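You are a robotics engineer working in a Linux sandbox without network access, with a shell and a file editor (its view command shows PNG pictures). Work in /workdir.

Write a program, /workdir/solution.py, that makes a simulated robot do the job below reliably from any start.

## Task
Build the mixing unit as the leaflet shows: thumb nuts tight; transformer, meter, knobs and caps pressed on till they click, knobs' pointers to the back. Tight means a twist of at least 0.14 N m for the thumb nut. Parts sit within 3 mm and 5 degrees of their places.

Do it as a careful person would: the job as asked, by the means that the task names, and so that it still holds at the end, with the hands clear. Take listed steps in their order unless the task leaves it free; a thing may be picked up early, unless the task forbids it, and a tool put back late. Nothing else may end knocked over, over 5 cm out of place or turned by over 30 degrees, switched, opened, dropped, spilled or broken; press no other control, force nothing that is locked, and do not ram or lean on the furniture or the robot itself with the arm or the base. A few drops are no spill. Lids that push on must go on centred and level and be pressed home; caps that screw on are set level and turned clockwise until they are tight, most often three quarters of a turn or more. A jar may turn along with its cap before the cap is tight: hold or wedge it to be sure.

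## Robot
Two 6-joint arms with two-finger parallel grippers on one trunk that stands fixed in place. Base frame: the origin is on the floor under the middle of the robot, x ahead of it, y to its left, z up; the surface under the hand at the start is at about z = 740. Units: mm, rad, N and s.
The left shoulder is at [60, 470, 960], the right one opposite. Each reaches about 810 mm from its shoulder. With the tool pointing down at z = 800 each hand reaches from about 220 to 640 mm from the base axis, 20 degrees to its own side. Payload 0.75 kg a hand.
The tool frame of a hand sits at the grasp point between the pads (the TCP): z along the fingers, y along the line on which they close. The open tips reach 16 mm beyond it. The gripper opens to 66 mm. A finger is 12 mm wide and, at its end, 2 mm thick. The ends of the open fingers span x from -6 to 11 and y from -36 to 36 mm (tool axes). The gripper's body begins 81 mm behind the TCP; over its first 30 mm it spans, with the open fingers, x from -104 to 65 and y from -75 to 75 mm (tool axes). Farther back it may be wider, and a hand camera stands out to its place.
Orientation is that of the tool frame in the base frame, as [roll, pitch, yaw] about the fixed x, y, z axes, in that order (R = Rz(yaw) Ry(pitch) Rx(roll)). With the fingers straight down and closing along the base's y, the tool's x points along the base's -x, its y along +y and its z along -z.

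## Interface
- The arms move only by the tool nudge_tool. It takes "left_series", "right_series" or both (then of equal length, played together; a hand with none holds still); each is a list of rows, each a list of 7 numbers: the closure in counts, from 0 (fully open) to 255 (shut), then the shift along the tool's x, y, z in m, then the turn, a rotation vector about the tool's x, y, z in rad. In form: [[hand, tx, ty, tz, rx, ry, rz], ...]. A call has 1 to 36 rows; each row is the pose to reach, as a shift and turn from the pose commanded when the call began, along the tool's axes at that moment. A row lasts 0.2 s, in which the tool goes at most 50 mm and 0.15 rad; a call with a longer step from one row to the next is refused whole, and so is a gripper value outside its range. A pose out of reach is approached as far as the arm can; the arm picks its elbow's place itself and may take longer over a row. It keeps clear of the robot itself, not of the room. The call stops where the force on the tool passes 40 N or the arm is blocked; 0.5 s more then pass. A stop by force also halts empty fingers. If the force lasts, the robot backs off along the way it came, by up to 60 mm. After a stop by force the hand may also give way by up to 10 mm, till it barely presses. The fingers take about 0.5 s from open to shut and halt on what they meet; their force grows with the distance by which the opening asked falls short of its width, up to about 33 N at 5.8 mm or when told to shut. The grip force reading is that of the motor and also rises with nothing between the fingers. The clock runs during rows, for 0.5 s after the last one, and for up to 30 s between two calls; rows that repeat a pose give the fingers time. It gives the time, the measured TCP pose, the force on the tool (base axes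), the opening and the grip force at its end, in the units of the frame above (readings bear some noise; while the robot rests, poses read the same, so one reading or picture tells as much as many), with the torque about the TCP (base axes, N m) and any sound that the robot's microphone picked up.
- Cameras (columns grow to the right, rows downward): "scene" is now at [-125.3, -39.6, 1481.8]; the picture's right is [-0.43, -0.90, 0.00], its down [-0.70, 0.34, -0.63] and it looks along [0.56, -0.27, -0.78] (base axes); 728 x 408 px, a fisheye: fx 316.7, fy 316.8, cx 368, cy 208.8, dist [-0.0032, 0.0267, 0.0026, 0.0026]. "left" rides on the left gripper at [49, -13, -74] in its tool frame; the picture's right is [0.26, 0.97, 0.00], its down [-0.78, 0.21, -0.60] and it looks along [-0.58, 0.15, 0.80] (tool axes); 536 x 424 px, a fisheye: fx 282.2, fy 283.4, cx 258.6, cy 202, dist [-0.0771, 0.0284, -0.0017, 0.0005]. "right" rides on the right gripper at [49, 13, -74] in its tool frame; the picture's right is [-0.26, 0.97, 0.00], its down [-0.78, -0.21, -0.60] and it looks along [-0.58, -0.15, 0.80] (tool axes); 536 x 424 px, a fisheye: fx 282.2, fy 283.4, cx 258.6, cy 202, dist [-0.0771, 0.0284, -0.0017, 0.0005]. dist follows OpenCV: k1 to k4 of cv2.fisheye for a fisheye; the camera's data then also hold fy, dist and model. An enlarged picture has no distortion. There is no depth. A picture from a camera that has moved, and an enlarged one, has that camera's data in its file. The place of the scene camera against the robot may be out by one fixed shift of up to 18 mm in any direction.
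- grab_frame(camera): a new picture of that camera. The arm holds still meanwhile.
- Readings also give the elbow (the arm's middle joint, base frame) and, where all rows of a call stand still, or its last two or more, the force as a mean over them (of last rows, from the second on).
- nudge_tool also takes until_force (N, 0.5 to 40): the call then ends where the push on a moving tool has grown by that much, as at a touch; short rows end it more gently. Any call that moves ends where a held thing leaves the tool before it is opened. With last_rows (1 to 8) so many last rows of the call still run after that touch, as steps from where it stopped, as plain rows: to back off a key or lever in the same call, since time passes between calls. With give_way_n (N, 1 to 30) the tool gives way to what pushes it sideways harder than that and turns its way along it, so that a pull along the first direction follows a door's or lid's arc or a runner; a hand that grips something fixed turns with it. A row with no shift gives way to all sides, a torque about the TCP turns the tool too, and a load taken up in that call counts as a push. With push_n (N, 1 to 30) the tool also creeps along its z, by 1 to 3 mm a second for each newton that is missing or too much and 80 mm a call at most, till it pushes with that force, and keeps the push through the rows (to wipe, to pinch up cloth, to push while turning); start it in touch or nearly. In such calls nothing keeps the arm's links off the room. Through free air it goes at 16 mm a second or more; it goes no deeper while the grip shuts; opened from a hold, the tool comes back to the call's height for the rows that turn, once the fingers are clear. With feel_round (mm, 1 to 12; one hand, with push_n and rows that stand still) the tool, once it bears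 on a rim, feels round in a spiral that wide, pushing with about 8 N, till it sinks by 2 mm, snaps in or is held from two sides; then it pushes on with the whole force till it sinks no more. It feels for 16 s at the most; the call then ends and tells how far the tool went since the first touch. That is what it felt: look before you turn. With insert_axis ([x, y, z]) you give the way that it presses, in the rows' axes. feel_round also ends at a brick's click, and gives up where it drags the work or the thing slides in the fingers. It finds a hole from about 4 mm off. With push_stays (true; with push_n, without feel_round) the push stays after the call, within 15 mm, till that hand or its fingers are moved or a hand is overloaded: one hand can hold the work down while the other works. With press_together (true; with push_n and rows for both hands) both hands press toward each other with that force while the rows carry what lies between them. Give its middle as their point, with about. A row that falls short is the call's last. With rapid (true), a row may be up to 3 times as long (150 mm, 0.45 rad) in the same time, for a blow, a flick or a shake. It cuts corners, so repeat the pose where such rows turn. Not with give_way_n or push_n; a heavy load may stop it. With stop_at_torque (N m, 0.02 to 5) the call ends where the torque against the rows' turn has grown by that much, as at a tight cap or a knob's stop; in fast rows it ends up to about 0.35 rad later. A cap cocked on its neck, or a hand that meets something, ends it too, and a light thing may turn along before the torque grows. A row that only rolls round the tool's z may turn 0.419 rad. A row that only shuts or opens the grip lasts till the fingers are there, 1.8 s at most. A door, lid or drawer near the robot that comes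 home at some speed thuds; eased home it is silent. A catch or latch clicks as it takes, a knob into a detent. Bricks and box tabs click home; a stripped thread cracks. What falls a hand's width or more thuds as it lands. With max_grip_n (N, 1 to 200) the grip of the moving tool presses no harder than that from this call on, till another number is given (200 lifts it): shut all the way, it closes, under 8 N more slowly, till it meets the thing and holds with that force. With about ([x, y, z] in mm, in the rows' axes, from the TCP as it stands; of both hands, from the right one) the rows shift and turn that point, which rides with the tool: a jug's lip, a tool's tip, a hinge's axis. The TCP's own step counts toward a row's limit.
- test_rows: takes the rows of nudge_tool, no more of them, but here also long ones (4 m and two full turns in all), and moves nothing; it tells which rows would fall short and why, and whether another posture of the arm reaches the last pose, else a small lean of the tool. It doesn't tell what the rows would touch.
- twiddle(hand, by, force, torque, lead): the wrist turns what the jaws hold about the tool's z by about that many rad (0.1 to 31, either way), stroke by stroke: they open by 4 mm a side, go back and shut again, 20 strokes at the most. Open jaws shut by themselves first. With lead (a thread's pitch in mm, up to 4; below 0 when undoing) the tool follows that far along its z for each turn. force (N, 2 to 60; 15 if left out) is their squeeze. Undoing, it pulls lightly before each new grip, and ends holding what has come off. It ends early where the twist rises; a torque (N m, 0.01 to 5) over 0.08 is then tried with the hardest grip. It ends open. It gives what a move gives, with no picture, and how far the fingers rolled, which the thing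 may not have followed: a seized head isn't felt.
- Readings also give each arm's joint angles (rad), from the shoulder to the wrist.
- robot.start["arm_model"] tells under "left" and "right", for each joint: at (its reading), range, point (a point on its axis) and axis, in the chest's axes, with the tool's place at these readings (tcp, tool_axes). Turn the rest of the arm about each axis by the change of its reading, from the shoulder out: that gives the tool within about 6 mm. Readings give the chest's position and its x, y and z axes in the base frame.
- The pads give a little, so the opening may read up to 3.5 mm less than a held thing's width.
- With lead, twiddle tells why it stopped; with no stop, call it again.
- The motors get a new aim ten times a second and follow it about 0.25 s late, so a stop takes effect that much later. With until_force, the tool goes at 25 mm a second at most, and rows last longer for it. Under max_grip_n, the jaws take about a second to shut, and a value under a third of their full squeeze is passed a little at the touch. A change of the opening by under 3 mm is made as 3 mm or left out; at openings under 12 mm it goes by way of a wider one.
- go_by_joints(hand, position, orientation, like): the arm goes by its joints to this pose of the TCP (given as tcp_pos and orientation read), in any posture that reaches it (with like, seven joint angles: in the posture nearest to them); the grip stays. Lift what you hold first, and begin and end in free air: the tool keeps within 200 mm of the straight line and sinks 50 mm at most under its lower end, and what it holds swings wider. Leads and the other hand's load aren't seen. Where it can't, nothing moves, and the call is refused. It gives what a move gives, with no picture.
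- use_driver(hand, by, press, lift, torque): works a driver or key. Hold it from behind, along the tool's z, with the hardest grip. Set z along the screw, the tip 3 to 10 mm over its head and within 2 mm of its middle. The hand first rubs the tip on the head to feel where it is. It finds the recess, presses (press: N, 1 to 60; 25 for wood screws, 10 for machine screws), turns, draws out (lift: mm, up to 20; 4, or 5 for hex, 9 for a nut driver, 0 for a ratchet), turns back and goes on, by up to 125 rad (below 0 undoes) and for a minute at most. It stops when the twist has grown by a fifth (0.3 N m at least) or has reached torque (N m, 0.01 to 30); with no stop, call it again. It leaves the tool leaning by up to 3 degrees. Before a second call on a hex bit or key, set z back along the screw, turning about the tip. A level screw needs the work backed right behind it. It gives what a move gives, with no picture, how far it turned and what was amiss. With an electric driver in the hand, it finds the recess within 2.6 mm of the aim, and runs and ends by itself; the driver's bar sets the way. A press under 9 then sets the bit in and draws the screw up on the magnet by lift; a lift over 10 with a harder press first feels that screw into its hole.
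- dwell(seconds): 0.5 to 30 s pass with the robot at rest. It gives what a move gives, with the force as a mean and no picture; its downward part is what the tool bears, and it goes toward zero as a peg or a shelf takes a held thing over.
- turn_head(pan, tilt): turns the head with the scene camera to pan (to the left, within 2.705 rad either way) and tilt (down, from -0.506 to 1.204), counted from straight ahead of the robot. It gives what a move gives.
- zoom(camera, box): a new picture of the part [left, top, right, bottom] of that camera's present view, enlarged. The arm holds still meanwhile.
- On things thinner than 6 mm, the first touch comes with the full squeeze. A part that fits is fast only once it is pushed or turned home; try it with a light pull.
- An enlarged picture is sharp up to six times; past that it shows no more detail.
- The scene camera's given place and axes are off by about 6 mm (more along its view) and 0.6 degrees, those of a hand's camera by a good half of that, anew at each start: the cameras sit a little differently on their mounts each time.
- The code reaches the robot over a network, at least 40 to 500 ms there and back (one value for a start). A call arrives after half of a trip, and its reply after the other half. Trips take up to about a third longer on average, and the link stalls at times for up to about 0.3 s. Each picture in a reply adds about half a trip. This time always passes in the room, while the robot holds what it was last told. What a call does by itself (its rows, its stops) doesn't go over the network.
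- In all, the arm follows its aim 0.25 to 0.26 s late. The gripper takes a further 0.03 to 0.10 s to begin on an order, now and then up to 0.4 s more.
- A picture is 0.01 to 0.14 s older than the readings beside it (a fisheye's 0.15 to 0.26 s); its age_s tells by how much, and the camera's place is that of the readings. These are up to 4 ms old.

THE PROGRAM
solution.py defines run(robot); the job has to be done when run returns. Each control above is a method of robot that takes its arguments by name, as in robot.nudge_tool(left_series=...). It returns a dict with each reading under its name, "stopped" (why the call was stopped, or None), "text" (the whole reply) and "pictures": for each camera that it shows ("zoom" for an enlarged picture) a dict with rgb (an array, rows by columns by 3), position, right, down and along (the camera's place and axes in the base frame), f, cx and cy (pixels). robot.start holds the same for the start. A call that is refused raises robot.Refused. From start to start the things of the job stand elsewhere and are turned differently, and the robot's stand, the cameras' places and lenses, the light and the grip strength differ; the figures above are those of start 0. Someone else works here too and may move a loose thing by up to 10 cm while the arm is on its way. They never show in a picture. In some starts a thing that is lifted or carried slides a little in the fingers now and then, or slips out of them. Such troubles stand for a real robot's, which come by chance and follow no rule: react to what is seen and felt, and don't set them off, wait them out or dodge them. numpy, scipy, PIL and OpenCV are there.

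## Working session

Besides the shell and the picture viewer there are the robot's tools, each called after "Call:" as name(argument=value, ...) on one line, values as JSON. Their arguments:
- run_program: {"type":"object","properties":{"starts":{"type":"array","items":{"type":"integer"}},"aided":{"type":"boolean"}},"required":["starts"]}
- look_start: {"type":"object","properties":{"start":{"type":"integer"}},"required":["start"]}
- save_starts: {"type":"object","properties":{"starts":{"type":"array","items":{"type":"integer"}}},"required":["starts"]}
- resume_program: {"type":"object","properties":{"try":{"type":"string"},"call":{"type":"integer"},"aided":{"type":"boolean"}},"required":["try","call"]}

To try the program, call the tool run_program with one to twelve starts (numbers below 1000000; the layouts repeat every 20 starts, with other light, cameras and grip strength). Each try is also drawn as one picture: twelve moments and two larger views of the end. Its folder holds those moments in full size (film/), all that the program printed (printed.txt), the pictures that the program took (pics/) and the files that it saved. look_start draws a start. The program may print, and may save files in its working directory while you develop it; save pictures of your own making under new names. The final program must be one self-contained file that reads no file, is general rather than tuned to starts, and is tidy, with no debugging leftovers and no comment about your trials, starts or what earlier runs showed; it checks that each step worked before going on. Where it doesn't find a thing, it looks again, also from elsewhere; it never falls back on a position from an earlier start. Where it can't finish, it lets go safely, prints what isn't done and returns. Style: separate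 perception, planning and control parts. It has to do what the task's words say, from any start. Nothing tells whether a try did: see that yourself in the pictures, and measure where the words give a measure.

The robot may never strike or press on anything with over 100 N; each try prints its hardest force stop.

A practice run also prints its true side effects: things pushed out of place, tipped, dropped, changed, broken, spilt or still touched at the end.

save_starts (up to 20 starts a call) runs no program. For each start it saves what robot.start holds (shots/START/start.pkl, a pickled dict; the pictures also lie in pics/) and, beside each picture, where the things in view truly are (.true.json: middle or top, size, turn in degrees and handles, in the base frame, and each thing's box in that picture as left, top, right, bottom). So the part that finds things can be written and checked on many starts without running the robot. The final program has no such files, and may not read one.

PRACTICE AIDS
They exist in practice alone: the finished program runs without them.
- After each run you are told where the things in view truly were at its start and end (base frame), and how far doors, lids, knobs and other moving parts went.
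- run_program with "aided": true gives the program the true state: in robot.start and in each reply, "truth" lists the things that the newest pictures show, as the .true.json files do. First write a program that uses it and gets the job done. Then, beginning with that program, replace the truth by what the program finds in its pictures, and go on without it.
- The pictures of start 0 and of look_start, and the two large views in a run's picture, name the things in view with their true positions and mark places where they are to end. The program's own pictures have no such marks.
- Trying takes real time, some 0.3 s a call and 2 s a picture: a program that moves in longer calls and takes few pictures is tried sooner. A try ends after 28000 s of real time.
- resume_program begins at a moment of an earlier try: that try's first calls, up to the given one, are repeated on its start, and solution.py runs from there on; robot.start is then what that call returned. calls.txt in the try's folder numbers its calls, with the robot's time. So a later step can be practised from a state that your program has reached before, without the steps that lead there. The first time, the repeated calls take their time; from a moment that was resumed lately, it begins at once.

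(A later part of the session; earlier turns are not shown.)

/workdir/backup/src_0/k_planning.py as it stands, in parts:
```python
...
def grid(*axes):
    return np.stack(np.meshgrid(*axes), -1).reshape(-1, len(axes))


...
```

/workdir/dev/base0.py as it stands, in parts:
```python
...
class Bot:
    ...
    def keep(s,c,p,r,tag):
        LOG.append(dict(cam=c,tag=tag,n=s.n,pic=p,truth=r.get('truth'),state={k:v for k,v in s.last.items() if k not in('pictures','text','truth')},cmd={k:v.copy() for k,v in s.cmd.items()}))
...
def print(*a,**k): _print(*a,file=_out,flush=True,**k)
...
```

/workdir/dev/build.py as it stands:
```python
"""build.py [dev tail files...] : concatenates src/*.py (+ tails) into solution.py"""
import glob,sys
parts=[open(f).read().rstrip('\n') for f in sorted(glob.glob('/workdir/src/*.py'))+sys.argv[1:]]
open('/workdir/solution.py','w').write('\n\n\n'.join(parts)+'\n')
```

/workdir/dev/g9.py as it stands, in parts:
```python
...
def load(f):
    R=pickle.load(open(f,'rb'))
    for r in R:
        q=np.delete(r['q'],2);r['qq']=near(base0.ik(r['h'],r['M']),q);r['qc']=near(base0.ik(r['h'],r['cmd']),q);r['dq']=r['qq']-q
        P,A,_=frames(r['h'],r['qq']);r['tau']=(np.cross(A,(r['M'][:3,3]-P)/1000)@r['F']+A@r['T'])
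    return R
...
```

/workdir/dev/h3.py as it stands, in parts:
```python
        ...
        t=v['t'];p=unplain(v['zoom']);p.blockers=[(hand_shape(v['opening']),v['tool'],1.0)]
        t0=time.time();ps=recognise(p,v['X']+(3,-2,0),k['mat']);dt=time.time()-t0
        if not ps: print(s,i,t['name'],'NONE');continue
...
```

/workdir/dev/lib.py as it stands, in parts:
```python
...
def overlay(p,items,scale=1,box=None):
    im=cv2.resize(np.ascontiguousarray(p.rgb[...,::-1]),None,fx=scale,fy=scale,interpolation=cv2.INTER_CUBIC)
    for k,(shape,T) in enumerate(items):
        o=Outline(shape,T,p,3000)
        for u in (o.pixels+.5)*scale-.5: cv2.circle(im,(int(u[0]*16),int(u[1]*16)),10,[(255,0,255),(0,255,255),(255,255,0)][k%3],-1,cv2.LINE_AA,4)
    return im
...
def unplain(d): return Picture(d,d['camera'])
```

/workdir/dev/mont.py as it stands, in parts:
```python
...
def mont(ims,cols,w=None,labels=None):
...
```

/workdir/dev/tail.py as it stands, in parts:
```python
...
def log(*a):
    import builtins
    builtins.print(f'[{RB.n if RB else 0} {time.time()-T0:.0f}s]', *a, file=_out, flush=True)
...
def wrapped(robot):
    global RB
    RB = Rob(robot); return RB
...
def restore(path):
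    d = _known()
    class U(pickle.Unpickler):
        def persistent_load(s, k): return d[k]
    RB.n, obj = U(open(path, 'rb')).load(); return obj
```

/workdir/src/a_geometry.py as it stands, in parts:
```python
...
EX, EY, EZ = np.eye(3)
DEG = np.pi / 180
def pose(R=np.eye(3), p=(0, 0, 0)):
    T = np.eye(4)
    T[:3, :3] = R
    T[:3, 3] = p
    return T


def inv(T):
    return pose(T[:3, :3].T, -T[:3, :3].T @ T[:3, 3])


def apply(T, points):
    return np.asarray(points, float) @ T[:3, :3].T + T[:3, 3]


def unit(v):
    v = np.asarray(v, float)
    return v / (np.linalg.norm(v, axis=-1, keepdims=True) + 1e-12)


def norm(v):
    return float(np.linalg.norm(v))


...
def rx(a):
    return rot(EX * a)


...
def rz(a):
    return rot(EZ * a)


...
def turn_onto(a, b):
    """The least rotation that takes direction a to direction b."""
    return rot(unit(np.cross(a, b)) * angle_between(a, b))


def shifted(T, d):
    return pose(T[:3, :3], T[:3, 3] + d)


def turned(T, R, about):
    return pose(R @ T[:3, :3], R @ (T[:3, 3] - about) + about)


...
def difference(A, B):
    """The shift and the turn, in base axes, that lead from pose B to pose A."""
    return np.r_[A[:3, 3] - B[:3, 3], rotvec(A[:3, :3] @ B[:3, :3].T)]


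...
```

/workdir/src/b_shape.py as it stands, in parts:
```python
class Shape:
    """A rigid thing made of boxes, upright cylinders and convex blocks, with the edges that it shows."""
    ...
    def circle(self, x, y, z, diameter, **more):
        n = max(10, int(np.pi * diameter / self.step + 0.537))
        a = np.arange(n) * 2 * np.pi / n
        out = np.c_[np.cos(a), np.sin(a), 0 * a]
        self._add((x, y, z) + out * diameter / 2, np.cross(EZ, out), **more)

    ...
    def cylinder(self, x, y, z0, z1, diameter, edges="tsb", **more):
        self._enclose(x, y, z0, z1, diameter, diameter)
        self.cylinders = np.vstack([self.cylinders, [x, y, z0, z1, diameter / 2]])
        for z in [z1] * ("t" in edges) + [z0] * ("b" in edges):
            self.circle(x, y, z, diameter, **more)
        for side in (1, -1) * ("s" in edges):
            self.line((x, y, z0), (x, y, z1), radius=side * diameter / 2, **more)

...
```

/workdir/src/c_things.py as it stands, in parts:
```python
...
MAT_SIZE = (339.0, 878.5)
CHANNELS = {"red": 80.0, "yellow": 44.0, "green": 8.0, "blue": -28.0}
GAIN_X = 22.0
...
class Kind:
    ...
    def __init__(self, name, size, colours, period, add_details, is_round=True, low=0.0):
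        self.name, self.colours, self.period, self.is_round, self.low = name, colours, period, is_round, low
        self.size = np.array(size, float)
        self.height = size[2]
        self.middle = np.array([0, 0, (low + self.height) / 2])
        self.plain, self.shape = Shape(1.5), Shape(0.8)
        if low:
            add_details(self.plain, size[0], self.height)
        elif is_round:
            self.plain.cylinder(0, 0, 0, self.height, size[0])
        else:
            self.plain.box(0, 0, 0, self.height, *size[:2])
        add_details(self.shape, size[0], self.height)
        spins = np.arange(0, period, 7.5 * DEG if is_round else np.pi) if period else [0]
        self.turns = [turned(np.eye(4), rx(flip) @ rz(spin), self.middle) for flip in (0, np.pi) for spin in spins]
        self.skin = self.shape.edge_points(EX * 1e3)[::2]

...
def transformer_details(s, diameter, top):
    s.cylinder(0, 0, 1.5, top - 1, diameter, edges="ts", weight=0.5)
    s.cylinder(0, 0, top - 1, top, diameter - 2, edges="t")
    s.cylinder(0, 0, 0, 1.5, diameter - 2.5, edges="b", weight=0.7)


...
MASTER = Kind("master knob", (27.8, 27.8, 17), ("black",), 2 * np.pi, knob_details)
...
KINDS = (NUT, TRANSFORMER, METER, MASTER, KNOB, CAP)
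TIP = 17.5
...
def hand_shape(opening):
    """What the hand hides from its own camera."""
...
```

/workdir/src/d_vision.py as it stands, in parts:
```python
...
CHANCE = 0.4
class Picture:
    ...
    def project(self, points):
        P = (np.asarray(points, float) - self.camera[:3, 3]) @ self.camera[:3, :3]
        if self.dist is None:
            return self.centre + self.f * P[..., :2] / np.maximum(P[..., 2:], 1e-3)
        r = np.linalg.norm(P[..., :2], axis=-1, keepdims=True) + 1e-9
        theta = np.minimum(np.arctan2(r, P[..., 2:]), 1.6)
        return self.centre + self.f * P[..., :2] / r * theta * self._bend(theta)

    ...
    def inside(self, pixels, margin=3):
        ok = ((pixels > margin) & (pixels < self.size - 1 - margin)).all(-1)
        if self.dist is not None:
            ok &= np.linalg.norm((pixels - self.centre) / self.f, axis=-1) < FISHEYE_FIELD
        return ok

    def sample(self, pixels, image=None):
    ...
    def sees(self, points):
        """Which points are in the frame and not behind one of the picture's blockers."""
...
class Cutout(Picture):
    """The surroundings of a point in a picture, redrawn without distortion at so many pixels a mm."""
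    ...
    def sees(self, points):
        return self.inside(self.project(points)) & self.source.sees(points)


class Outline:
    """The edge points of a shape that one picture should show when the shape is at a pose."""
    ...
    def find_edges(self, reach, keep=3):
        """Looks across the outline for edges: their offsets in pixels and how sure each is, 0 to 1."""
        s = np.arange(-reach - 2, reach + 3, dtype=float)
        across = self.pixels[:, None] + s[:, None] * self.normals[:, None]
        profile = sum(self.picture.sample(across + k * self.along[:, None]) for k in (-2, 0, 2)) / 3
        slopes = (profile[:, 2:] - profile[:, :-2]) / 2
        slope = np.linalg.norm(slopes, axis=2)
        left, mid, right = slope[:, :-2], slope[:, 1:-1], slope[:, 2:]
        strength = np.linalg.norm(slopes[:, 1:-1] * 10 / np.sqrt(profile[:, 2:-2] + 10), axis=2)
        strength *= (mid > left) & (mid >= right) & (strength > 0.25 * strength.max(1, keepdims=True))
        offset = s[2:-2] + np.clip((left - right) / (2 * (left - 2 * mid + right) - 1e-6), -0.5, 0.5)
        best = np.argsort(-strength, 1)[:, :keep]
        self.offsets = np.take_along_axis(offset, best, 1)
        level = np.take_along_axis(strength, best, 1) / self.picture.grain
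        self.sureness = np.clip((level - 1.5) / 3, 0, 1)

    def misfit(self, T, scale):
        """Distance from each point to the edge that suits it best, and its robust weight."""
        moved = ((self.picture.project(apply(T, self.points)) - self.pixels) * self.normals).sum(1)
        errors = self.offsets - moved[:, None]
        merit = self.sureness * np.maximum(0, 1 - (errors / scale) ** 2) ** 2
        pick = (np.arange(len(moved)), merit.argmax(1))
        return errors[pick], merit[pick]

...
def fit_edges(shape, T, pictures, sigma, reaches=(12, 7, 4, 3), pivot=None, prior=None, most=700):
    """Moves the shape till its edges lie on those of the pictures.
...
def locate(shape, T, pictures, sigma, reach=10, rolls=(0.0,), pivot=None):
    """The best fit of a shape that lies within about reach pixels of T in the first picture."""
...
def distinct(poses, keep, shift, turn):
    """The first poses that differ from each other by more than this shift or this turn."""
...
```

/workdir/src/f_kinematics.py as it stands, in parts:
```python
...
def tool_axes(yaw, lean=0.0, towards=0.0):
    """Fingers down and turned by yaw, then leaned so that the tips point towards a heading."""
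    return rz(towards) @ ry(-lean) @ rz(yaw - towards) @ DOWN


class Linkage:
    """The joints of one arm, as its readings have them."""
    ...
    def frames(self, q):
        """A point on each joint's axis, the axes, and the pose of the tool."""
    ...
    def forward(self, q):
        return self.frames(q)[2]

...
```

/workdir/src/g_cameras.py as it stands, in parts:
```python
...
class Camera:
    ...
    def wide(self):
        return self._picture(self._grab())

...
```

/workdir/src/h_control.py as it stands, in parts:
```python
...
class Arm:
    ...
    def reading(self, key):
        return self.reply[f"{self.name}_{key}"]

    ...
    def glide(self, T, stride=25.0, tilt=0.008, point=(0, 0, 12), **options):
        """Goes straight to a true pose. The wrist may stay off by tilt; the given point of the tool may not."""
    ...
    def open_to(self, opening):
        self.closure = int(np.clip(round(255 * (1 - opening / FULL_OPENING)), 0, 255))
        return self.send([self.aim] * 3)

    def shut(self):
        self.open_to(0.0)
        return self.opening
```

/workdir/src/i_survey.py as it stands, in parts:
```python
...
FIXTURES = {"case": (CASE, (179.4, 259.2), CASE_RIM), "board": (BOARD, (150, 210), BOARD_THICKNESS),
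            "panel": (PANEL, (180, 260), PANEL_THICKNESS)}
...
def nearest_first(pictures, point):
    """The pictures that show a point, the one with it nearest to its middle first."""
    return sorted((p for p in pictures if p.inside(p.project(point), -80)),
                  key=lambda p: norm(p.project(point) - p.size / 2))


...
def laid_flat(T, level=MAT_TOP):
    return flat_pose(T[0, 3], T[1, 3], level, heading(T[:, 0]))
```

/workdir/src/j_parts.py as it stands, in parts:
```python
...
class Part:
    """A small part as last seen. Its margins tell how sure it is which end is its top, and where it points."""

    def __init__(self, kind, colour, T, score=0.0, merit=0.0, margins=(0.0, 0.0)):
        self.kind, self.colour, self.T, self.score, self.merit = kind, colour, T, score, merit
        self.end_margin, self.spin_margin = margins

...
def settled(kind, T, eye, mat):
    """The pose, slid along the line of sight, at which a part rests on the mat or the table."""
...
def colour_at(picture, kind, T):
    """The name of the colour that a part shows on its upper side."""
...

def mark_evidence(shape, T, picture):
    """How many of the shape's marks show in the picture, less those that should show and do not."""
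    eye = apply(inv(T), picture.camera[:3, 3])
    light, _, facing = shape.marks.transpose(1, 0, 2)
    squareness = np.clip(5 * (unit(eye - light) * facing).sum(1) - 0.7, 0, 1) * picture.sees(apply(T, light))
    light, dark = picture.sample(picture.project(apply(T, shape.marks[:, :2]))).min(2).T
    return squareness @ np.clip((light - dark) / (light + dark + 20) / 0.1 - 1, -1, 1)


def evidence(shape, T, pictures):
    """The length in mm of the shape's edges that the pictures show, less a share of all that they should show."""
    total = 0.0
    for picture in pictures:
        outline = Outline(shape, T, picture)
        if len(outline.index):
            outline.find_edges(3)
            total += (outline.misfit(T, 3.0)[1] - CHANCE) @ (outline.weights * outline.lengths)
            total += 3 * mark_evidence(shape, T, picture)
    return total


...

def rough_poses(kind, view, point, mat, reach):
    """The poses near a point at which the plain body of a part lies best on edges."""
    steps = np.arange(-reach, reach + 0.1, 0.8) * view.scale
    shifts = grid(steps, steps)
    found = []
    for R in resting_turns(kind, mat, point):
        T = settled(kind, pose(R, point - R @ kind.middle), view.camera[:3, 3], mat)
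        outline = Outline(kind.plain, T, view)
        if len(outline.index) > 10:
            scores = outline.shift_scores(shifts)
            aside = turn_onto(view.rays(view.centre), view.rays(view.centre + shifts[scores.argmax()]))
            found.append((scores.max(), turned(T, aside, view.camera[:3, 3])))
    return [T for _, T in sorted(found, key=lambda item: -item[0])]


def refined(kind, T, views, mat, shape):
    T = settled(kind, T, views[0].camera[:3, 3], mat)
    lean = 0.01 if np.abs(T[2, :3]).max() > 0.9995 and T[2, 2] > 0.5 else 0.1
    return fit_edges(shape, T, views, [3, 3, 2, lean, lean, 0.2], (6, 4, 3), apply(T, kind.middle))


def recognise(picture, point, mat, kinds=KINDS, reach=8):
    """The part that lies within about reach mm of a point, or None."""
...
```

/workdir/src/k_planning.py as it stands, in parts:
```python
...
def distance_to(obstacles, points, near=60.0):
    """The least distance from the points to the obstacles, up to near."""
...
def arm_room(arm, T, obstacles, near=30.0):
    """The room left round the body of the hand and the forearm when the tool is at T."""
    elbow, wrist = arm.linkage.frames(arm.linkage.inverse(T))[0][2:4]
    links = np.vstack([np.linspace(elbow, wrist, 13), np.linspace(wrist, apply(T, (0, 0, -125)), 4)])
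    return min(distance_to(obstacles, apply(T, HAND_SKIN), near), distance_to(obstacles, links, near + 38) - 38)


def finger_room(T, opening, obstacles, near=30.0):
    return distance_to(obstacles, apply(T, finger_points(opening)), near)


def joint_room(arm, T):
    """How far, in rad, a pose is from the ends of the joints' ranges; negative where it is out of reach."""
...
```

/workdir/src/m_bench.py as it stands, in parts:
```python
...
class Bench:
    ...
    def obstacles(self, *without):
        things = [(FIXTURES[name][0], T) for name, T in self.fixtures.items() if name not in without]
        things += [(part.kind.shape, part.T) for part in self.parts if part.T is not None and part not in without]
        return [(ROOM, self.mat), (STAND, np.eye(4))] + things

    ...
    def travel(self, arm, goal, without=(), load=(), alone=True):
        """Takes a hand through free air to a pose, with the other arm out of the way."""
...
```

View /tmp/r20.png

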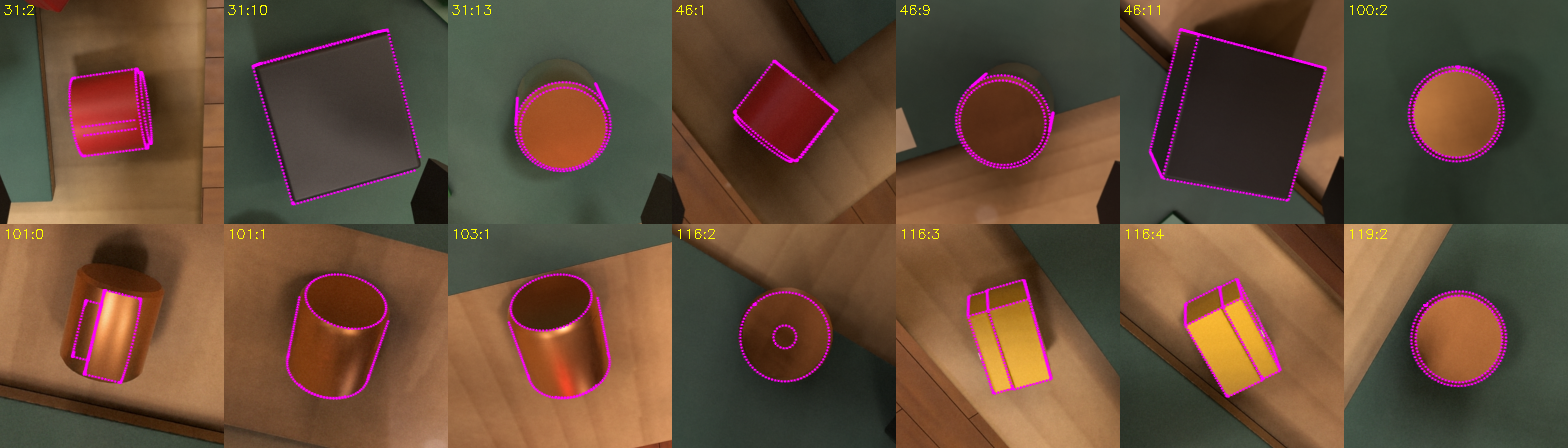

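```bash
cd /workdir && python3 - <<'E'
p='src/c_things.py';s=open(p).read()
s=s.replace('''top - 1, diameter, edges="ts", weight=0.5)''','''top - 1, diameter, weight=0.4)''').replace('''diameter - 2.5, edges="b", weight=0.7)''','''diameter - 2.5, edges="")
    s.circle(0, 0, 0, diameter - 2.5, facing=-EZ)''')
open(p,'w').write(s)
p='src/d_vision.py';s=open(p).read()
old=s[s.index("        s = np.arange(-reach - 2"):s.index("    def misfit(")]
new='''        s = np.arange(-reach - 3, reach + 4, dtype=float)
        across = self.pixels[:, None] + s[:, None] * self.normals[:, None]
        profile = sum(self.picture.sample(across + k * self.along[:, None]) for k in (-2, 0, 2)) / 3
        slopes = (profile[:, 2:] - profile[:, :-2]) / 2
        slope = np.linalg.norm(slopes, axis=2) + 1e-6
        left, mid, right = slope[:, 1:-3], slope[:, 2:-2], slope[:, 3:-1]
        sharpness = np.clip(3.2 - 4 * np.minimum(slope[:, :-4], slope[:, 4:]) / mid, 0.15, 1)
        strength = np.linalg.norm(slopes[:, 2:-2] * 10 / np.sqrt(profile[:, 3:-3] + 10), axis=2)
        strength *= (mid > left) & (mid >= right) & (strength > 0.25 * strength.max(1, keepdims=True))
        offset = s[3:-3] + np.clip((left - right) / (2 * (left - 2 * mid + right) - 1e-6), -0.5, 0.5)
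        best = np.argsort(-strength, 1)[:, :keep]
        self.offsets = np.take_along_axis(offset, best, 1)
        self.sureness = np.take_along_axis(sharpness * np.clip((strength / self.picture.grain - 1.5) / 3, 0, 1), best, 1)

'''
s=s.replace(old,new)
open(p,'w').write(s)
p='src/j_parts.py';s=open(p).read()
s=s.replace('''            total += (outline.misfit(T, 3.0)[1] - CHANCE) @ (outline.weights * outline.lengths)
''','''            found = outline.misfit(T, 3.0)[1]
            total += ((1 - CHANCE) * found * np.maximum(outline.weights, 1)
                      - CHANCE * (1 - found) * outline.weights) @ outline.lengths
''')
s+='''

def spots_in(picture, mat, cell=2.0):
    """Places on the table at which something stands out from both the row and the column that it lies in."""
    xs, ys = np.arange(-270, 230, cell), np.arange(-540, 600, cell)
    plan = apply(mat, grid(xs, ys, [6])).reshape(len(ys), len(xs), 3)
    pixels = picture.project(plan)
    view = picture.sample(pixels, picture.even)
    oddness = np.minimum(*(np.linalg.norm(view - np.median([np.roll(view, 5 * k, axis) for k in range(-5, 6)], 0), axis=2)
                           for axis in (0, 1)))
    oddness = cv2.GaussianBlur(np.clip(oddness - 12, 0, 50) * picture.inside(pixels), (0, 0), 6 / cell)
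    peaks = (oddness == cv2.dilate(oddness, np.ones((9, 9)))) & (oddness > 7)
    points = plan[peaks][np.argsort(-oddness[peaks])]
    local = apply(inv(mat), points)[:, :2]
    return points[((local > TABLE_AREA[0]) & (local < TABLE_AREA[1])).all(1) & picture.sees(points + EZ * 6)]
'''
open(p,'w').write(s)
p='src/c_things.py';s=open(p).read()
s=s.replace("CHANNELS = {","TABLE_AREA = ((-225.0, -490.0), (175.0, 545.0))\nCHANNELS = {")
open(p,'w').write(s)
p='src/k_planning.py';s=open(p).read()
s=s.replace('''def finger_room(''','''def arm_blockers(arm):
    """Rough shapes for what an arm hides from the head."""
    joints, _, T = arm.linkage.frames(arm.joints)
    chain = [joints[0] - EZ * 150, joints[0], joints[2], joints[3], apply(T, (0, 0, -90))]
    blockers = [(hand_shape(arm.opening), arm.tool, 10.0)]
    for a, b in zip(chain, chain[1:]):
        link = Shape(1e3)
        link.cylinder(0, 0, -40, norm(b - a) + 40, 105)
        blockers.append((link, pose(turn_onto(EZ, b - a), a), 0.0))
    return blockers


def finger_room(''')
open(p,'w').write(s)
E
cd dev && python3 h3.py; cat > h7.py <<'E'
exec(open('/workdir/dev/lib.py').read())
NM={'level meter':'meter','copper transformer':'transformer'}
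class A:
    def __init__(s,n,q): s.linkage=Linkage(n);s.joints=q;s.opening=66;s.tool=s.linkage.forward(q)
ims=[];lab=[]
for s in map(int,sys.argv[2:]):
    k=pickle.load(open(glob.glob(f'/workdir/runs/01[01]_start{s}/keep.pkl')[0],'rb'));mat=k['mat']
    fx=[(FIXTURES[n][0],T) for n,T in k['fixtures'].items()]
    tr=[(NM.get(t['name'],t['name']),apply(k['W'],t['centre']),t['tilt']) for t in k['all'] if t['name'] in('thumb nut','gain knob','fader cap','level meter','copper transformer','master knob')]
    pics=[]
    if sys.argv[1]=='h':
        for d in k['tiles']:
            p=unplain(d);p.blockers=sum([arm_blockers(A(n,q)) for n,q in zip(('left','right'),k['joints'])],[]);pics.append(p)
    else:
        for v in k['sweeps']:
            p=unplain(v['zoom' if sys.argv[1]=='z' else 'wide']);p.blockers=[(hand_shape(v['opening']),v['tool'],1.0)];pics.append(p)
    t0=time.time();found=[];n=0
    for p in pics: p.blockers+=[(sh,T,1.0) for sh,T in fx]
    for p in pics:
        for x in spots_in(p,mat):
            if nearest_first(pics,x)[0] is not p or distance_to(fx,x[None]-(0,0,6),20)<6 or distance_to([(q.kind.shape,q.T) for q in found],x[None])<4: continue
            n+=1;ps=recognise(p,x,mat)
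            d=[norm((X-x)[:2]) for _,X,_ in tr];j=int(np.argmin(d));b=ps[0] if ps else None
            if d[j]<22:
                ok=b and b.kind.name==tr[j][0] and norm((b.centre-tr[j][1])[:2])<5
                if not ok or b.merit<30 or b.score<.65: print(s,tr[j][0],tr[j][2],f'd{d[j]:.0f}',[(q.name,round(q.merit),round(q.score,2),round(q.tilt/DEG)) for q in ps[:3]]);ims.append(overlay(Cutout(p,x,70,3),[(b.kind.shape,b.T)] if b else []));lab.append(s)
            elif b and b.merit>15: print(s,'  false',apply(inv(mat),x)[:2].round(),b.name,round(b.merit),round(b.score,2));ims.append(overlay(Cutout(p,x,70,3),[(b.kind.shape,b.T)] if b else []));lab.append(f'{s} false')
            if b and b.merit>20 and b.score>.55: found.append(b)
    print(s,'seeds',n,'found',len(found),'missed',[(a,apply(inv(mat),X)[:2].round().tolist()) for a,X,_ in tr if min(norm((q.centre-X)[:2]) for q in found)>8] if sys.argv[1]=='h' else '',f'{time.time()-t0:.0f}s')
if ims: cv2.imwrite('/tmp/r21.png',mont(ims[:40],8,200,lab))
E
python3 h7.py h 100 101 103 106 116 119
```

```text
31 2 gain knob 86 -> red gain knob 96 h273 sc 0.75 m 68 (28,4) [-0.03 -0.04 -0.96] [('red fader cap', 51)] 1.3s
31 10 level meter 90 -> meter 93 h-0 sc 0.87 m 86 (3,0) [-0.17 -2.25 -0.62] [('master knob', 71)] 0.7s
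46 1 gain knob 86 -> red gain knob 93 h-276 sc 0.83 m 64 (23,2) [ 1.05  0.42 -2.19] [('red fader cap', 40)] 1.7s
46 9 copper transformer 0 -> transformer 179 h79 sc 0.84 m 79 (9,9) [-1.64  0.57 -0.08] [('thumb nut', 17)] 0.4s
46 11 level meter 107 -> meter 75 h94 sc 0.89 m 105 (1,0) [ 0.15 -0.09 -0.74] [('master knob', 27)] 1.2s
100 2 copper transformer 0 -> transformer 1 h-108 sc 0.71 m 38 (8,8) [ 0.3   0.13 -1.39] [('thumb nut', 14)] 0.4s
106 3 copper transformer 0 -> transformer 6 h-88 sc 0.84 m 72 (7,7) [-3.38 -2.07  0.05] [('thumb nut', 24)] 0.4s
116 2 copper transformer 0 -> transformer 1 h11 sc 0.67 m 40 (7,7) [0.78 0.01 3.5 ] [('thumb nut', 24)] 0.4s
116 4 fader cap 90 -> yellow fader cap 93 h196 sc 0.82 m 66 (30,30) [-0.63 -0.69  0.05] [('thumb nut', 58)] 1.3s
119 2 copper transformer 0 -> transformer 1 h-121 sc 0.70 m 28 (4,4) [0.78 0.32 0.53] [('thumb nut', 22)] 0.4s
100   false [174. 206.] transformer 37 0.61
100   false [-164.  374.] master knob 70 0.85
100 seeds 13 found 12 missed [('gain knob', [-109.0, -437.0]), ('fader cap', [-149.0, -347.0]), ('gain knob', [-152.0, -463.0]), ('fader cap', [-42.0, -451.0])] 35s
101 gain knob 0 d17 [('master knob', 38, 0.64, 102), ('master knob', 27, 0.56, 79), ('meter', 24, 0.52, 28)]
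101   false [  -2. -478.] thumb nut 25 0.55
101 meter 90 d15 [('meter', 24, 0.49, 88), ('meter', 5, 0.41, 180), ('master knob', 3, 0.38, 86)]
101   false [-162.  424.] transformer 18 0.42
101   false [-162.  370.] transformer 20 0.43
101   false [-222.  526.] transformer 24 0.57
101 seeds 20 found 15 missed [('meter', [-100.0, 364.0]), ('gain knob', [-166.0, -454.0])] 55s
103   false [ 174. -214.] thumb nut 36 0.6
103   false [-78. 174.] master knob 172 0.87
103 meter 90 d14 [('meter', 42, 0.61, 174), ('master knob', 32, 0.54, 95), ('meter', 13, 0.43, 84)]
103   false [-162.  424.] yellow fader cap 41 0.63
103   false [-198.  532.] transformer 23 0.58
103 seeds 23 found 18 missed [('meter', [-72.0, 302.0])] 55s
106 fader cap 0 d13 [('yellow gain knob', 14, 0.46, 97), ('master knob', 12, 0.39, 97), ('meter', -2, 0.26, 93)]
106   false [-84. 174.] master knob 186 0.92
106 meter 107 d12 [('meter', 58, 0.7, 106), ('meter', 39, 0.57, 161), ('master knob', 38, 0.53, 106)]
106 meter 107 d18 [('meter', -5, 0.32, 82), ('master knob', -12, 0.26, 91), ('meter', -25, 0.25, 86)]
106   false [-162.  372.] transformer 23 0.43
106   false [-162.  424.] thumb nut 20 0.5
106 seeds 17 found 12 missed [('meter', [-13.0, 446.0]), ('gain knob', [-188.0, -443.0]), ('fader cap', [-54.0, -429.0]), ('fader cap', [-74.0, -380.0])] 49s
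116   false [-178. -460.] transformer 30 0.59
116 meter 90 d11 [('meter', 31, 0.57, 88), ('meter', 18, 0.46, 179), ('master knob', -7, 0.32, 90)]
116 seeds 18 found 15 missed [('meter', [-30.0, 436.0])] 56s
119 fader cap 27 d7 [('red gain knob', 44, 0.57, 92), ('red gain knob', 39, 0.58, 93), ('red fader cap', 32, 0.57, 116)]
119 transformer 0 d4 [('yellow gain knob', 22, 0.55, 178), ('yellow gain knob', 12, 0.51, 102), ('transformer', -1, 0.28, 93)]
119   false [-24. 164.] master knob 145 0.85
119   false [-162.  374.] yellow fader cap 44 0.6
119 seeds 20 found 16 missed [] 47s
```

View /tmp/r21.png

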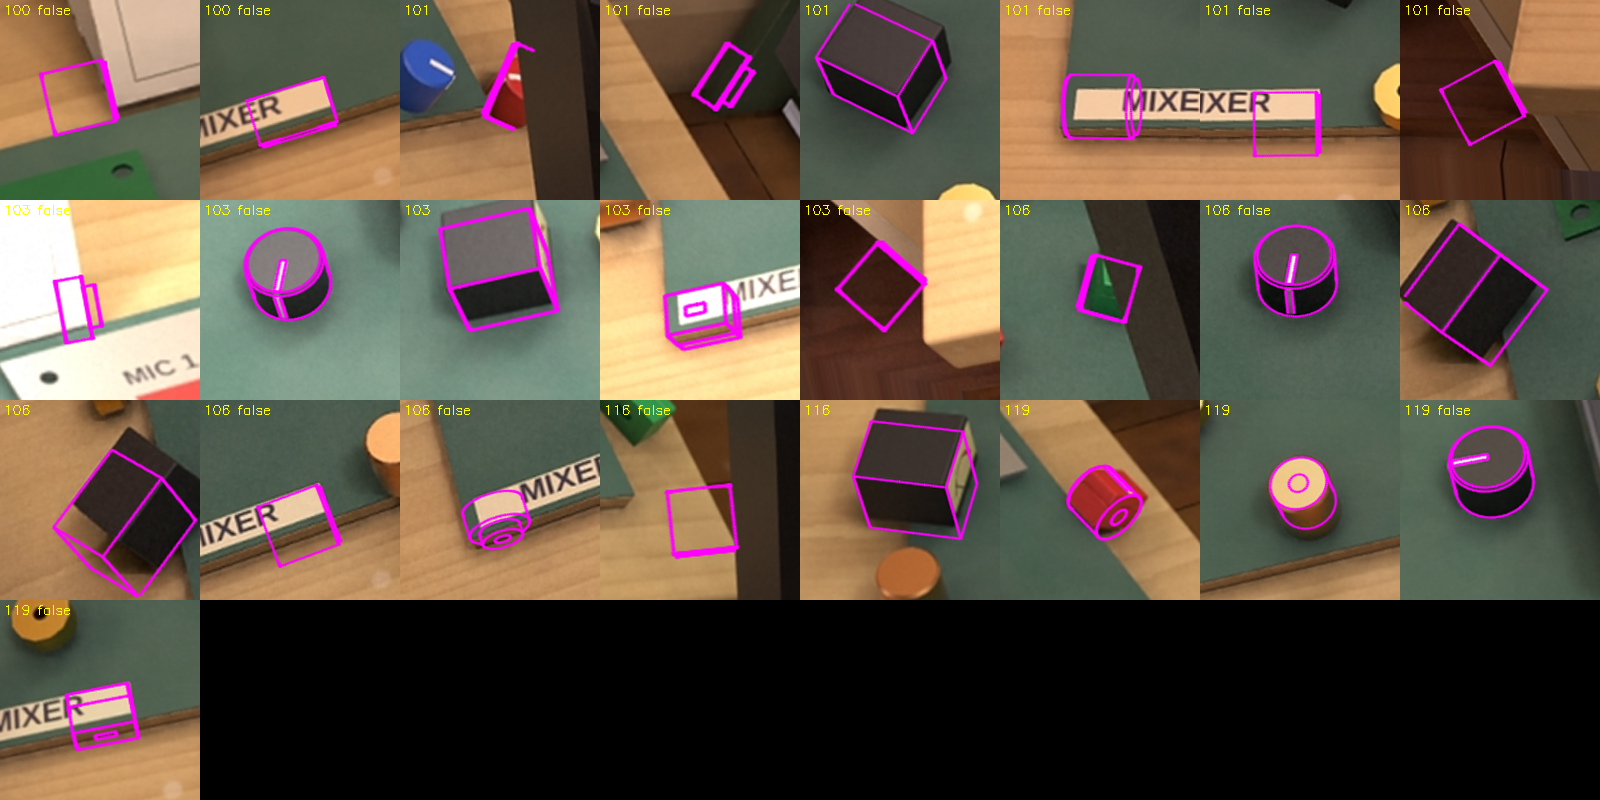

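```bash
cd /workdir && python3 - <<'E'
p='src/j_parts.py';s=open(p).read()
old=s[s.index("def mark_evidence"):s.index("def rough_poses")]
new='''def mark_evidence(shape, poses, picture):
    """For each pose, how many of the shape's marks show, less those that should show and do not."""
    light, dark, facing = (np.array([shape.marks[:, i] @ T[:3, :3].T + T[:3, 3] * (i < 2) for T in poses])
                           for i in range(3))
    squareness = np.clip(5 * (unit(picture.camera[:3, 3] - light) * facing).sum(2) - 0.7, 0, 1)
    squareness *= picture.sees(light.reshape(-1, 3)).reshape(squareness.shape)
    light, dark = (picture.sample(picture.project(spots)).min(2) for spots in (light, dark))
    contrast = (light - dark) / (light + dark + 20)
    return 3 * (squareness * (np.clip(contrast / 0.1 - 1, -1, 1) + 0.2 * contrast)).sum(1)


def evidence(shape, T, picture):
    """The length in mm of the shape's edges that a picture shows, less a share of those that it lacks."""
    outline = Outline(shape, T, picture)
    if not len(outline.index):
        return 0.0
    outline.find_edges(3)
    found = outline.misfit(T, 3.0)[1]
    worth = (1 - CHANCE) * found * np.maximum(outline.weights, 1) - CHANCE * (1 - found) * outline.weights
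    return worth @ outline.lengths + mark_evidence(shape, [T], picture)[0]


def both_ends(kind, T, picture):
    """For either end as the top: the spin that suits the marks best, and by what margin."""
    ends = []
    for turns in kind.turns:
        merits = mark_evidence(kind.shape, T @ turns, picture)
        best = turns[merits.argmax()]
        others = turns[:, :3, 0] @ best[:3, 0] < 0.85
        ends.append((T @ best, merits.max() - merits[others].max(initial=-99)))
    return ends


'''
s=s.replace(old,new)
s=s.replace('''    steps = np.arange(-reach, reach + 0.1, 0.8) * view.scale
''','''    steps = np.linspace(-reach, reach, 23) * view.scale
''')
s=s.replace('''    return [T for _, T in sorted(found, key=lambda item: -item[0])]
''','''    return [T for _, T in sorted(found, key=lambda item: -item[0])[:12] if colour_at(view, kind, T) in kind.colours]
''')
old=s[s.index("def refined("):s.index("def spots_in")]
new='''def refined(kind, T, view, mat, shape):
    T = settled(kind, T, view.camera[:3, 3], mat)
    lean = 0.004 if abs(T[2, 2]) > 0.9995 else 0.1
    return fit_edges(shape, T, [view], [3, 3, 0.7, lean, lean, 0.2], (6, 4, 3), apply(T, kind.middle))


def as_part(kind, T, view, mat):
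    """The part whose plain body lies at T, the right way round."""
    parts = []
    for start, spin_margin in both_ends(kind, T, view):
        fit = refined(kind, start, view, mat, kind.shape)
        parts.append(Part(kind, colour_at(view, kind, fit.T), fit.T, fit.score, evidence(kind.shape, fit.T, view)))
        parts[-1].spin_margin = spin_margin
    other, part = sorted(parts, key=lambda part: part.merit)
    part.end_margin = part.merit - other.merit
    return part


def recognise(picture, point, mat, expected=None):
    """The part that lies near a point, or None. In doubt it is of the expected kind."""
    view = Cutout(picture, point, 92, 3.0)
    bodies = []
    for kind in KINDS:
        for T in distinct(rough_poses(kind, view, point, mat, 0.5 * kind.size.max() - 1), 4, 4, 0.45):
            T = refined(kind, T, view, mat, kind.plain).T
            bodies.append((evidence(kind.plain, T, view) + 12 * (kind is expected), kind, T))
    bodies.sort(key=lambda body: -body[0])
    parts = [as_part(kind, T, view, mat) for kind in KINDS
             for T in distinct([T for merit, k, T in bodies if k is kind and merit > bodies[0][0] - 25], 2, 2, 0.2)]
    return max((part for part in parts if part.colour in part.kind.colours),
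               key=lambda part: part.merit + 12 * (part.kind is expected), default=None)


'''
s=s.replace(old,new)
s=s.replace('''merit=0.0, margins=(0.0, 0.0)):''','''merit=0.0):''').replace("self.end_margin, self.spin_margin = margins","self.end_margin = self.spin_margin = 0.0")
open(p,'w').write(s)
p='src/c_things.py';s=open(p).read()
s=s.replace('''        self.turns = [turned(np.eye(4), rx(flip) @ rz(spin), self.middle) for flip in (0, np.pi) for spin in spins]
''','''        self.turns = np.array([[turned(np.eye(4), rx(flip) @ rz(spin), self.middle) for spin in spins]
                               for flip in (0, np.pi)])
''').replace("7.5 * DEG if is_round","5 * DEG if is_round")
s=s.replace("TABLE_AREA = ((-225.0, -490.0), (175.0, 545.0))","TABLE_AREA = ((-215.0, -482.0), (160.0, 530.0))")
open(p,'w').write(s)
for f in ('dev/h3.py','dev/h7.py'):
    s=open(f).read()
    s=s.replace("ps=recognise(p,v['X']+(3,-2,0),k['mat']);","ps=[q for q in [recognise(p,v['X']+(3,-2,0),k['mat'])] if q];").replace("ps=recognise(p,x,mat)","ps=[q for q in [recognise(p,x,mat)] if q]").replace("elif b and b.merit>15:","elif b and b.score>.6 and not(b.kind is MASTER and b.merit>100):").replace("b.merit>20 and b.score>.55","b.score>.65").replace('r21.png','r22.png').replace('r20.png','r23.png')
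    open(f,'w').write(s)
E
cd dev && python3 h3.py former & cd /workdir/dev; python3 h7.py h 100 101 103 106 116 119 > /tmp/o7.txt; wait; cat /tmp/o7.txt
```

```text
31 2 gain knob 86 -> red gain knob 96 h273 sc 0.74 m 69 (4,11) [ 0.15 -0.04 -0.53] [] 1.0s
31 10 level meter 90 -> meter 84 h180 sc 0.74 m 79 (0,0) [ 0.35 -2.34  1.84] [] 0.4s
31 13 copper transformer 0 -> transformer 1 h-35 sc 0.74 m 70 (6,99) [-0.47 -0.85  0.22] [] 0.4s
46 9 copper transformer 0 -> transformer 179 h60 sc 0.80 m 78 (6,99) [-1.63  0.58  0.19] [] 0.4s
100 2 copper transformer 0 -> transformer 1 h-143 sc 0.69 m 34 (2,99) [ 0.43  0.24 -0.84] [] 0.5s
101 0 copper transformer 90 -> transformer 90 h-90 sc 0.90 m 72 (5,99) [-0.19  0.68 -0.66] [] 0.4s
101 1 copper transformer 90 -> transformer 92 h-90 sc 0.89 m 85 (3,99) [-0.93  0.94 -0.38] [] 0.4s
103 0 copper transformer 90 -> transformer 90 h90 sc 0.92 m 94 (11,99) [1.78 0.14 0.23] [] 0.9s
103 1 copper transformer 90 -> transformer 90 h90 sc 0.86 m 79 (2,99) [ 0.12 -0.66  0.21] [] 0.9s
106 3 copper transformer 0 -> transformer 2 h-168 sc 0.76 m 71 (11,99) [-2.33 -1.61  0.3 ] [] 0.4s
116 2 copper transformer 0 -> transformer 1 h9 sc 0.60 m 44 (7,99) [0.73 0.5  0.09] [] 0.4s
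119 2 copper transformer 0 -> transformer 179 h32 sc 0.63 m 30 (2,99) [0.76 0.46 2.23] [] 0.4s
119 5 fader cap 27 -> red fader cap 19 h-88 sc 0.71 m 89 (48,124) [0.27 0.07 1.1 ] [] 1.0s
100   false [-164.  374.] master knob 61 0.85
100 seeds 12 found 12 missed [('gain knob', [-109.0, -437.0]), ('fader cap', [-149.0, -347.0]), ('gain knob', [-152.0, -463.0]), ('fader cap', [-42.0, -451.0])] 17s
101 gain knob 0 d17 [('master knob', 31, 0.71, 79)]
101 seeds 18 found 15 missed [] 24s
103 seeds 19 found 15 missed [] 21s
106 fader cap 0 d13 [('yellow gain knob', 0, 0.38, 97)]
106 seeds 16 found 12 missed [('gain knob', [-188.0, -443.0]), ('fader cap', [-54.0, -429.0]), ('fader cap', [-74.0, -380.0])] 20s
116 seeds 18 found 15 missed [] 27s
119 fader cap 27 d7 [('red gain knob', 48, 0.56, 89)]
119 transformer 0 d4 [('yellow gain knob', 19, 0.54, 180)]
119 seeds 17 found 13 missed [('transformer', [-153.0, 246.0]), ('fader cap', [-41.0, -450.0])] 22s
```

```bash
cd /workdir && python3 - <<'E'
p='src/c_things.py';s=open(p).read()
s=s.replace('''        if low:
            add_details(self.plain''','''        if not period:
            add_details(self.plain''')
s=s.replace('''    s.cylinder(0, 0, 1.5, top - 1, diameter, weight=0.4)
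''','''    s.cylinder(0, 0, 1.5, top - 1, diameter, edges="ts", weight=0.6)
    s.circle(0, 0, 1.5, diameter, facing=EZ, weight=0.4)
''')
open(p,'w').write(s)
p='src/j_parts.py';s=open(p).read()
s=s.replace('''        parts[-1].spin_margin = spin_margin
''','''        parts[-1].spin_margin = spin_margin
        parts[-1].merit -= 12 * (fit.T[2, 2] < -0.6)
''')
open(p,'w').write(s)
E
grep -h CHECK runs/011*/out.txt; cat > dev/e9.py <<'E'
SC = [1, 1, 1, 1e3, 1e3, 1e3]
def tip_pose(R, point): return pose(R, point - R @ (4, 0, TIP))
def sight(b, arm, name, T, sigma=(3, 3, 3, .012, .012, .012), reach=14, save=None):
    w = b.camera[arm.name].wide()
    f = locate(FIXTURES[name][0], T, [w], sigma, reach)
    if save: overlay(w, [(FIXTURES[name][0], f.T)], save)
    return f
def run(robot):
    robot = wrapped(robot); b = restore('/workdir/runs/011_start106/setup.ck'); arm = b.right
    B = b.fixtures['board']
    for k, (pt, width, R) in enumerate([((-40, -74, 5), 15.7, tool_axes(0)), ((-14, -28, 6), 11.7, rx(12 * DEG) @ tool_axes(0, 30 * DEG, 0)), ((-14, 8, 6), 11.7, tool_axes(0, 20 * DEG, 0))]):
        G = tip_pose(R, np.array(pt)); T = B @ G
        log('grip', k, 'room', joint_room(arm, T), arm_room(arm, T, b.obstacles()), finger_room(T, width + 10, b.obstacles()))
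        up = -T[:3, 2]
        if k == 0: b.travel(arm, shifted(T, EZ * 60))
        else: arm.glide(shifted(T, EZ * 60))
        arm.open_to(width + 12)
        f = sight(b, arm, 'board', B); log('sight', round(f.score, 2), difference(f.T, B) * SC, f.sigma * SC); T = f.T @ G
        for h in (25, 10, 4, 0):
            arm.glide(shifted(T, EZ * h)); log('  glide', h, difference(arm.tool, shifted(T, EZ * h)) * SC, arm.reading('contact_force'))
        f = sight(b, arm, 'board', f.T); log('sight low', round(f.score, 2), difference(arm.tool, f.T @ G) * SC); B0 = f.T
        log('shut', arm.shut(), arm.reading('grasp_force'))
        f = sight(b, arm, 'board', f.T, save=f'g{k}a.png'); H0 = inv(arm.tool) @ f.T; log('shut moved board', round(f.score, 2), difference(f.T, B0) * SC)
        for h in (4, 10, 25):
            arm.glide(shifted(T, EZ * h), learn=False)
            f = sight(b, arm, 'board', arm.tool @ (H0 if h == 4 else H), (3, 3, 3, .1, .1, .03), 20, save=f'g{k}b{h}.png'); H = inv(arm.tool) @ f.T
            log('  lifted', h, round(f.score, 2), 'in hand', difference(f.T @ pose(p=pt), arm.tool @ H0 @ pose(p=pt)) * SC, 'tool', difference(arm.tool, shifted(T, EZ * h)) * SC, arm.reading('contact_force'), arm.opening)
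        robot.dwell(seconds=8)
        f = sight(b, arm, 'board', arm.tool @ H, (3, 3, 3, .1, .1, .03), 20)
        log('  dwelt', round(f.score, 2), 'in hand', difference(f.T @ pose(p=pt), arm.tool @ H0 @ pose(p=pt)) * SC)
        for h in (10, 4, 0): arm.glide(shifted(T, EZ * h), learn=False)
        arm.open_to(width + 12); arm.glide(shifted(T, EZ * 60))
        f = sight(b, arm, 'board', B); log('after', round(f.score, 2), difference(f.T, B) * SC); B = b.fixtures['board'] = laid_flat(f.T)
E
python3 dev/build.py dev/tail.py dev/e9.py
```

```text
[89 84s] CHECKPOINT setup call 89
[101 103s] CHECKPOINT setup call 101
[99 106s] CHECKPOINT setup call 99
[95 90s] CHECKPOINT setup call 95
[97 102s] CHECKPOINT setup call 97
[98 97s] CHECKPOINT setup call 98
```

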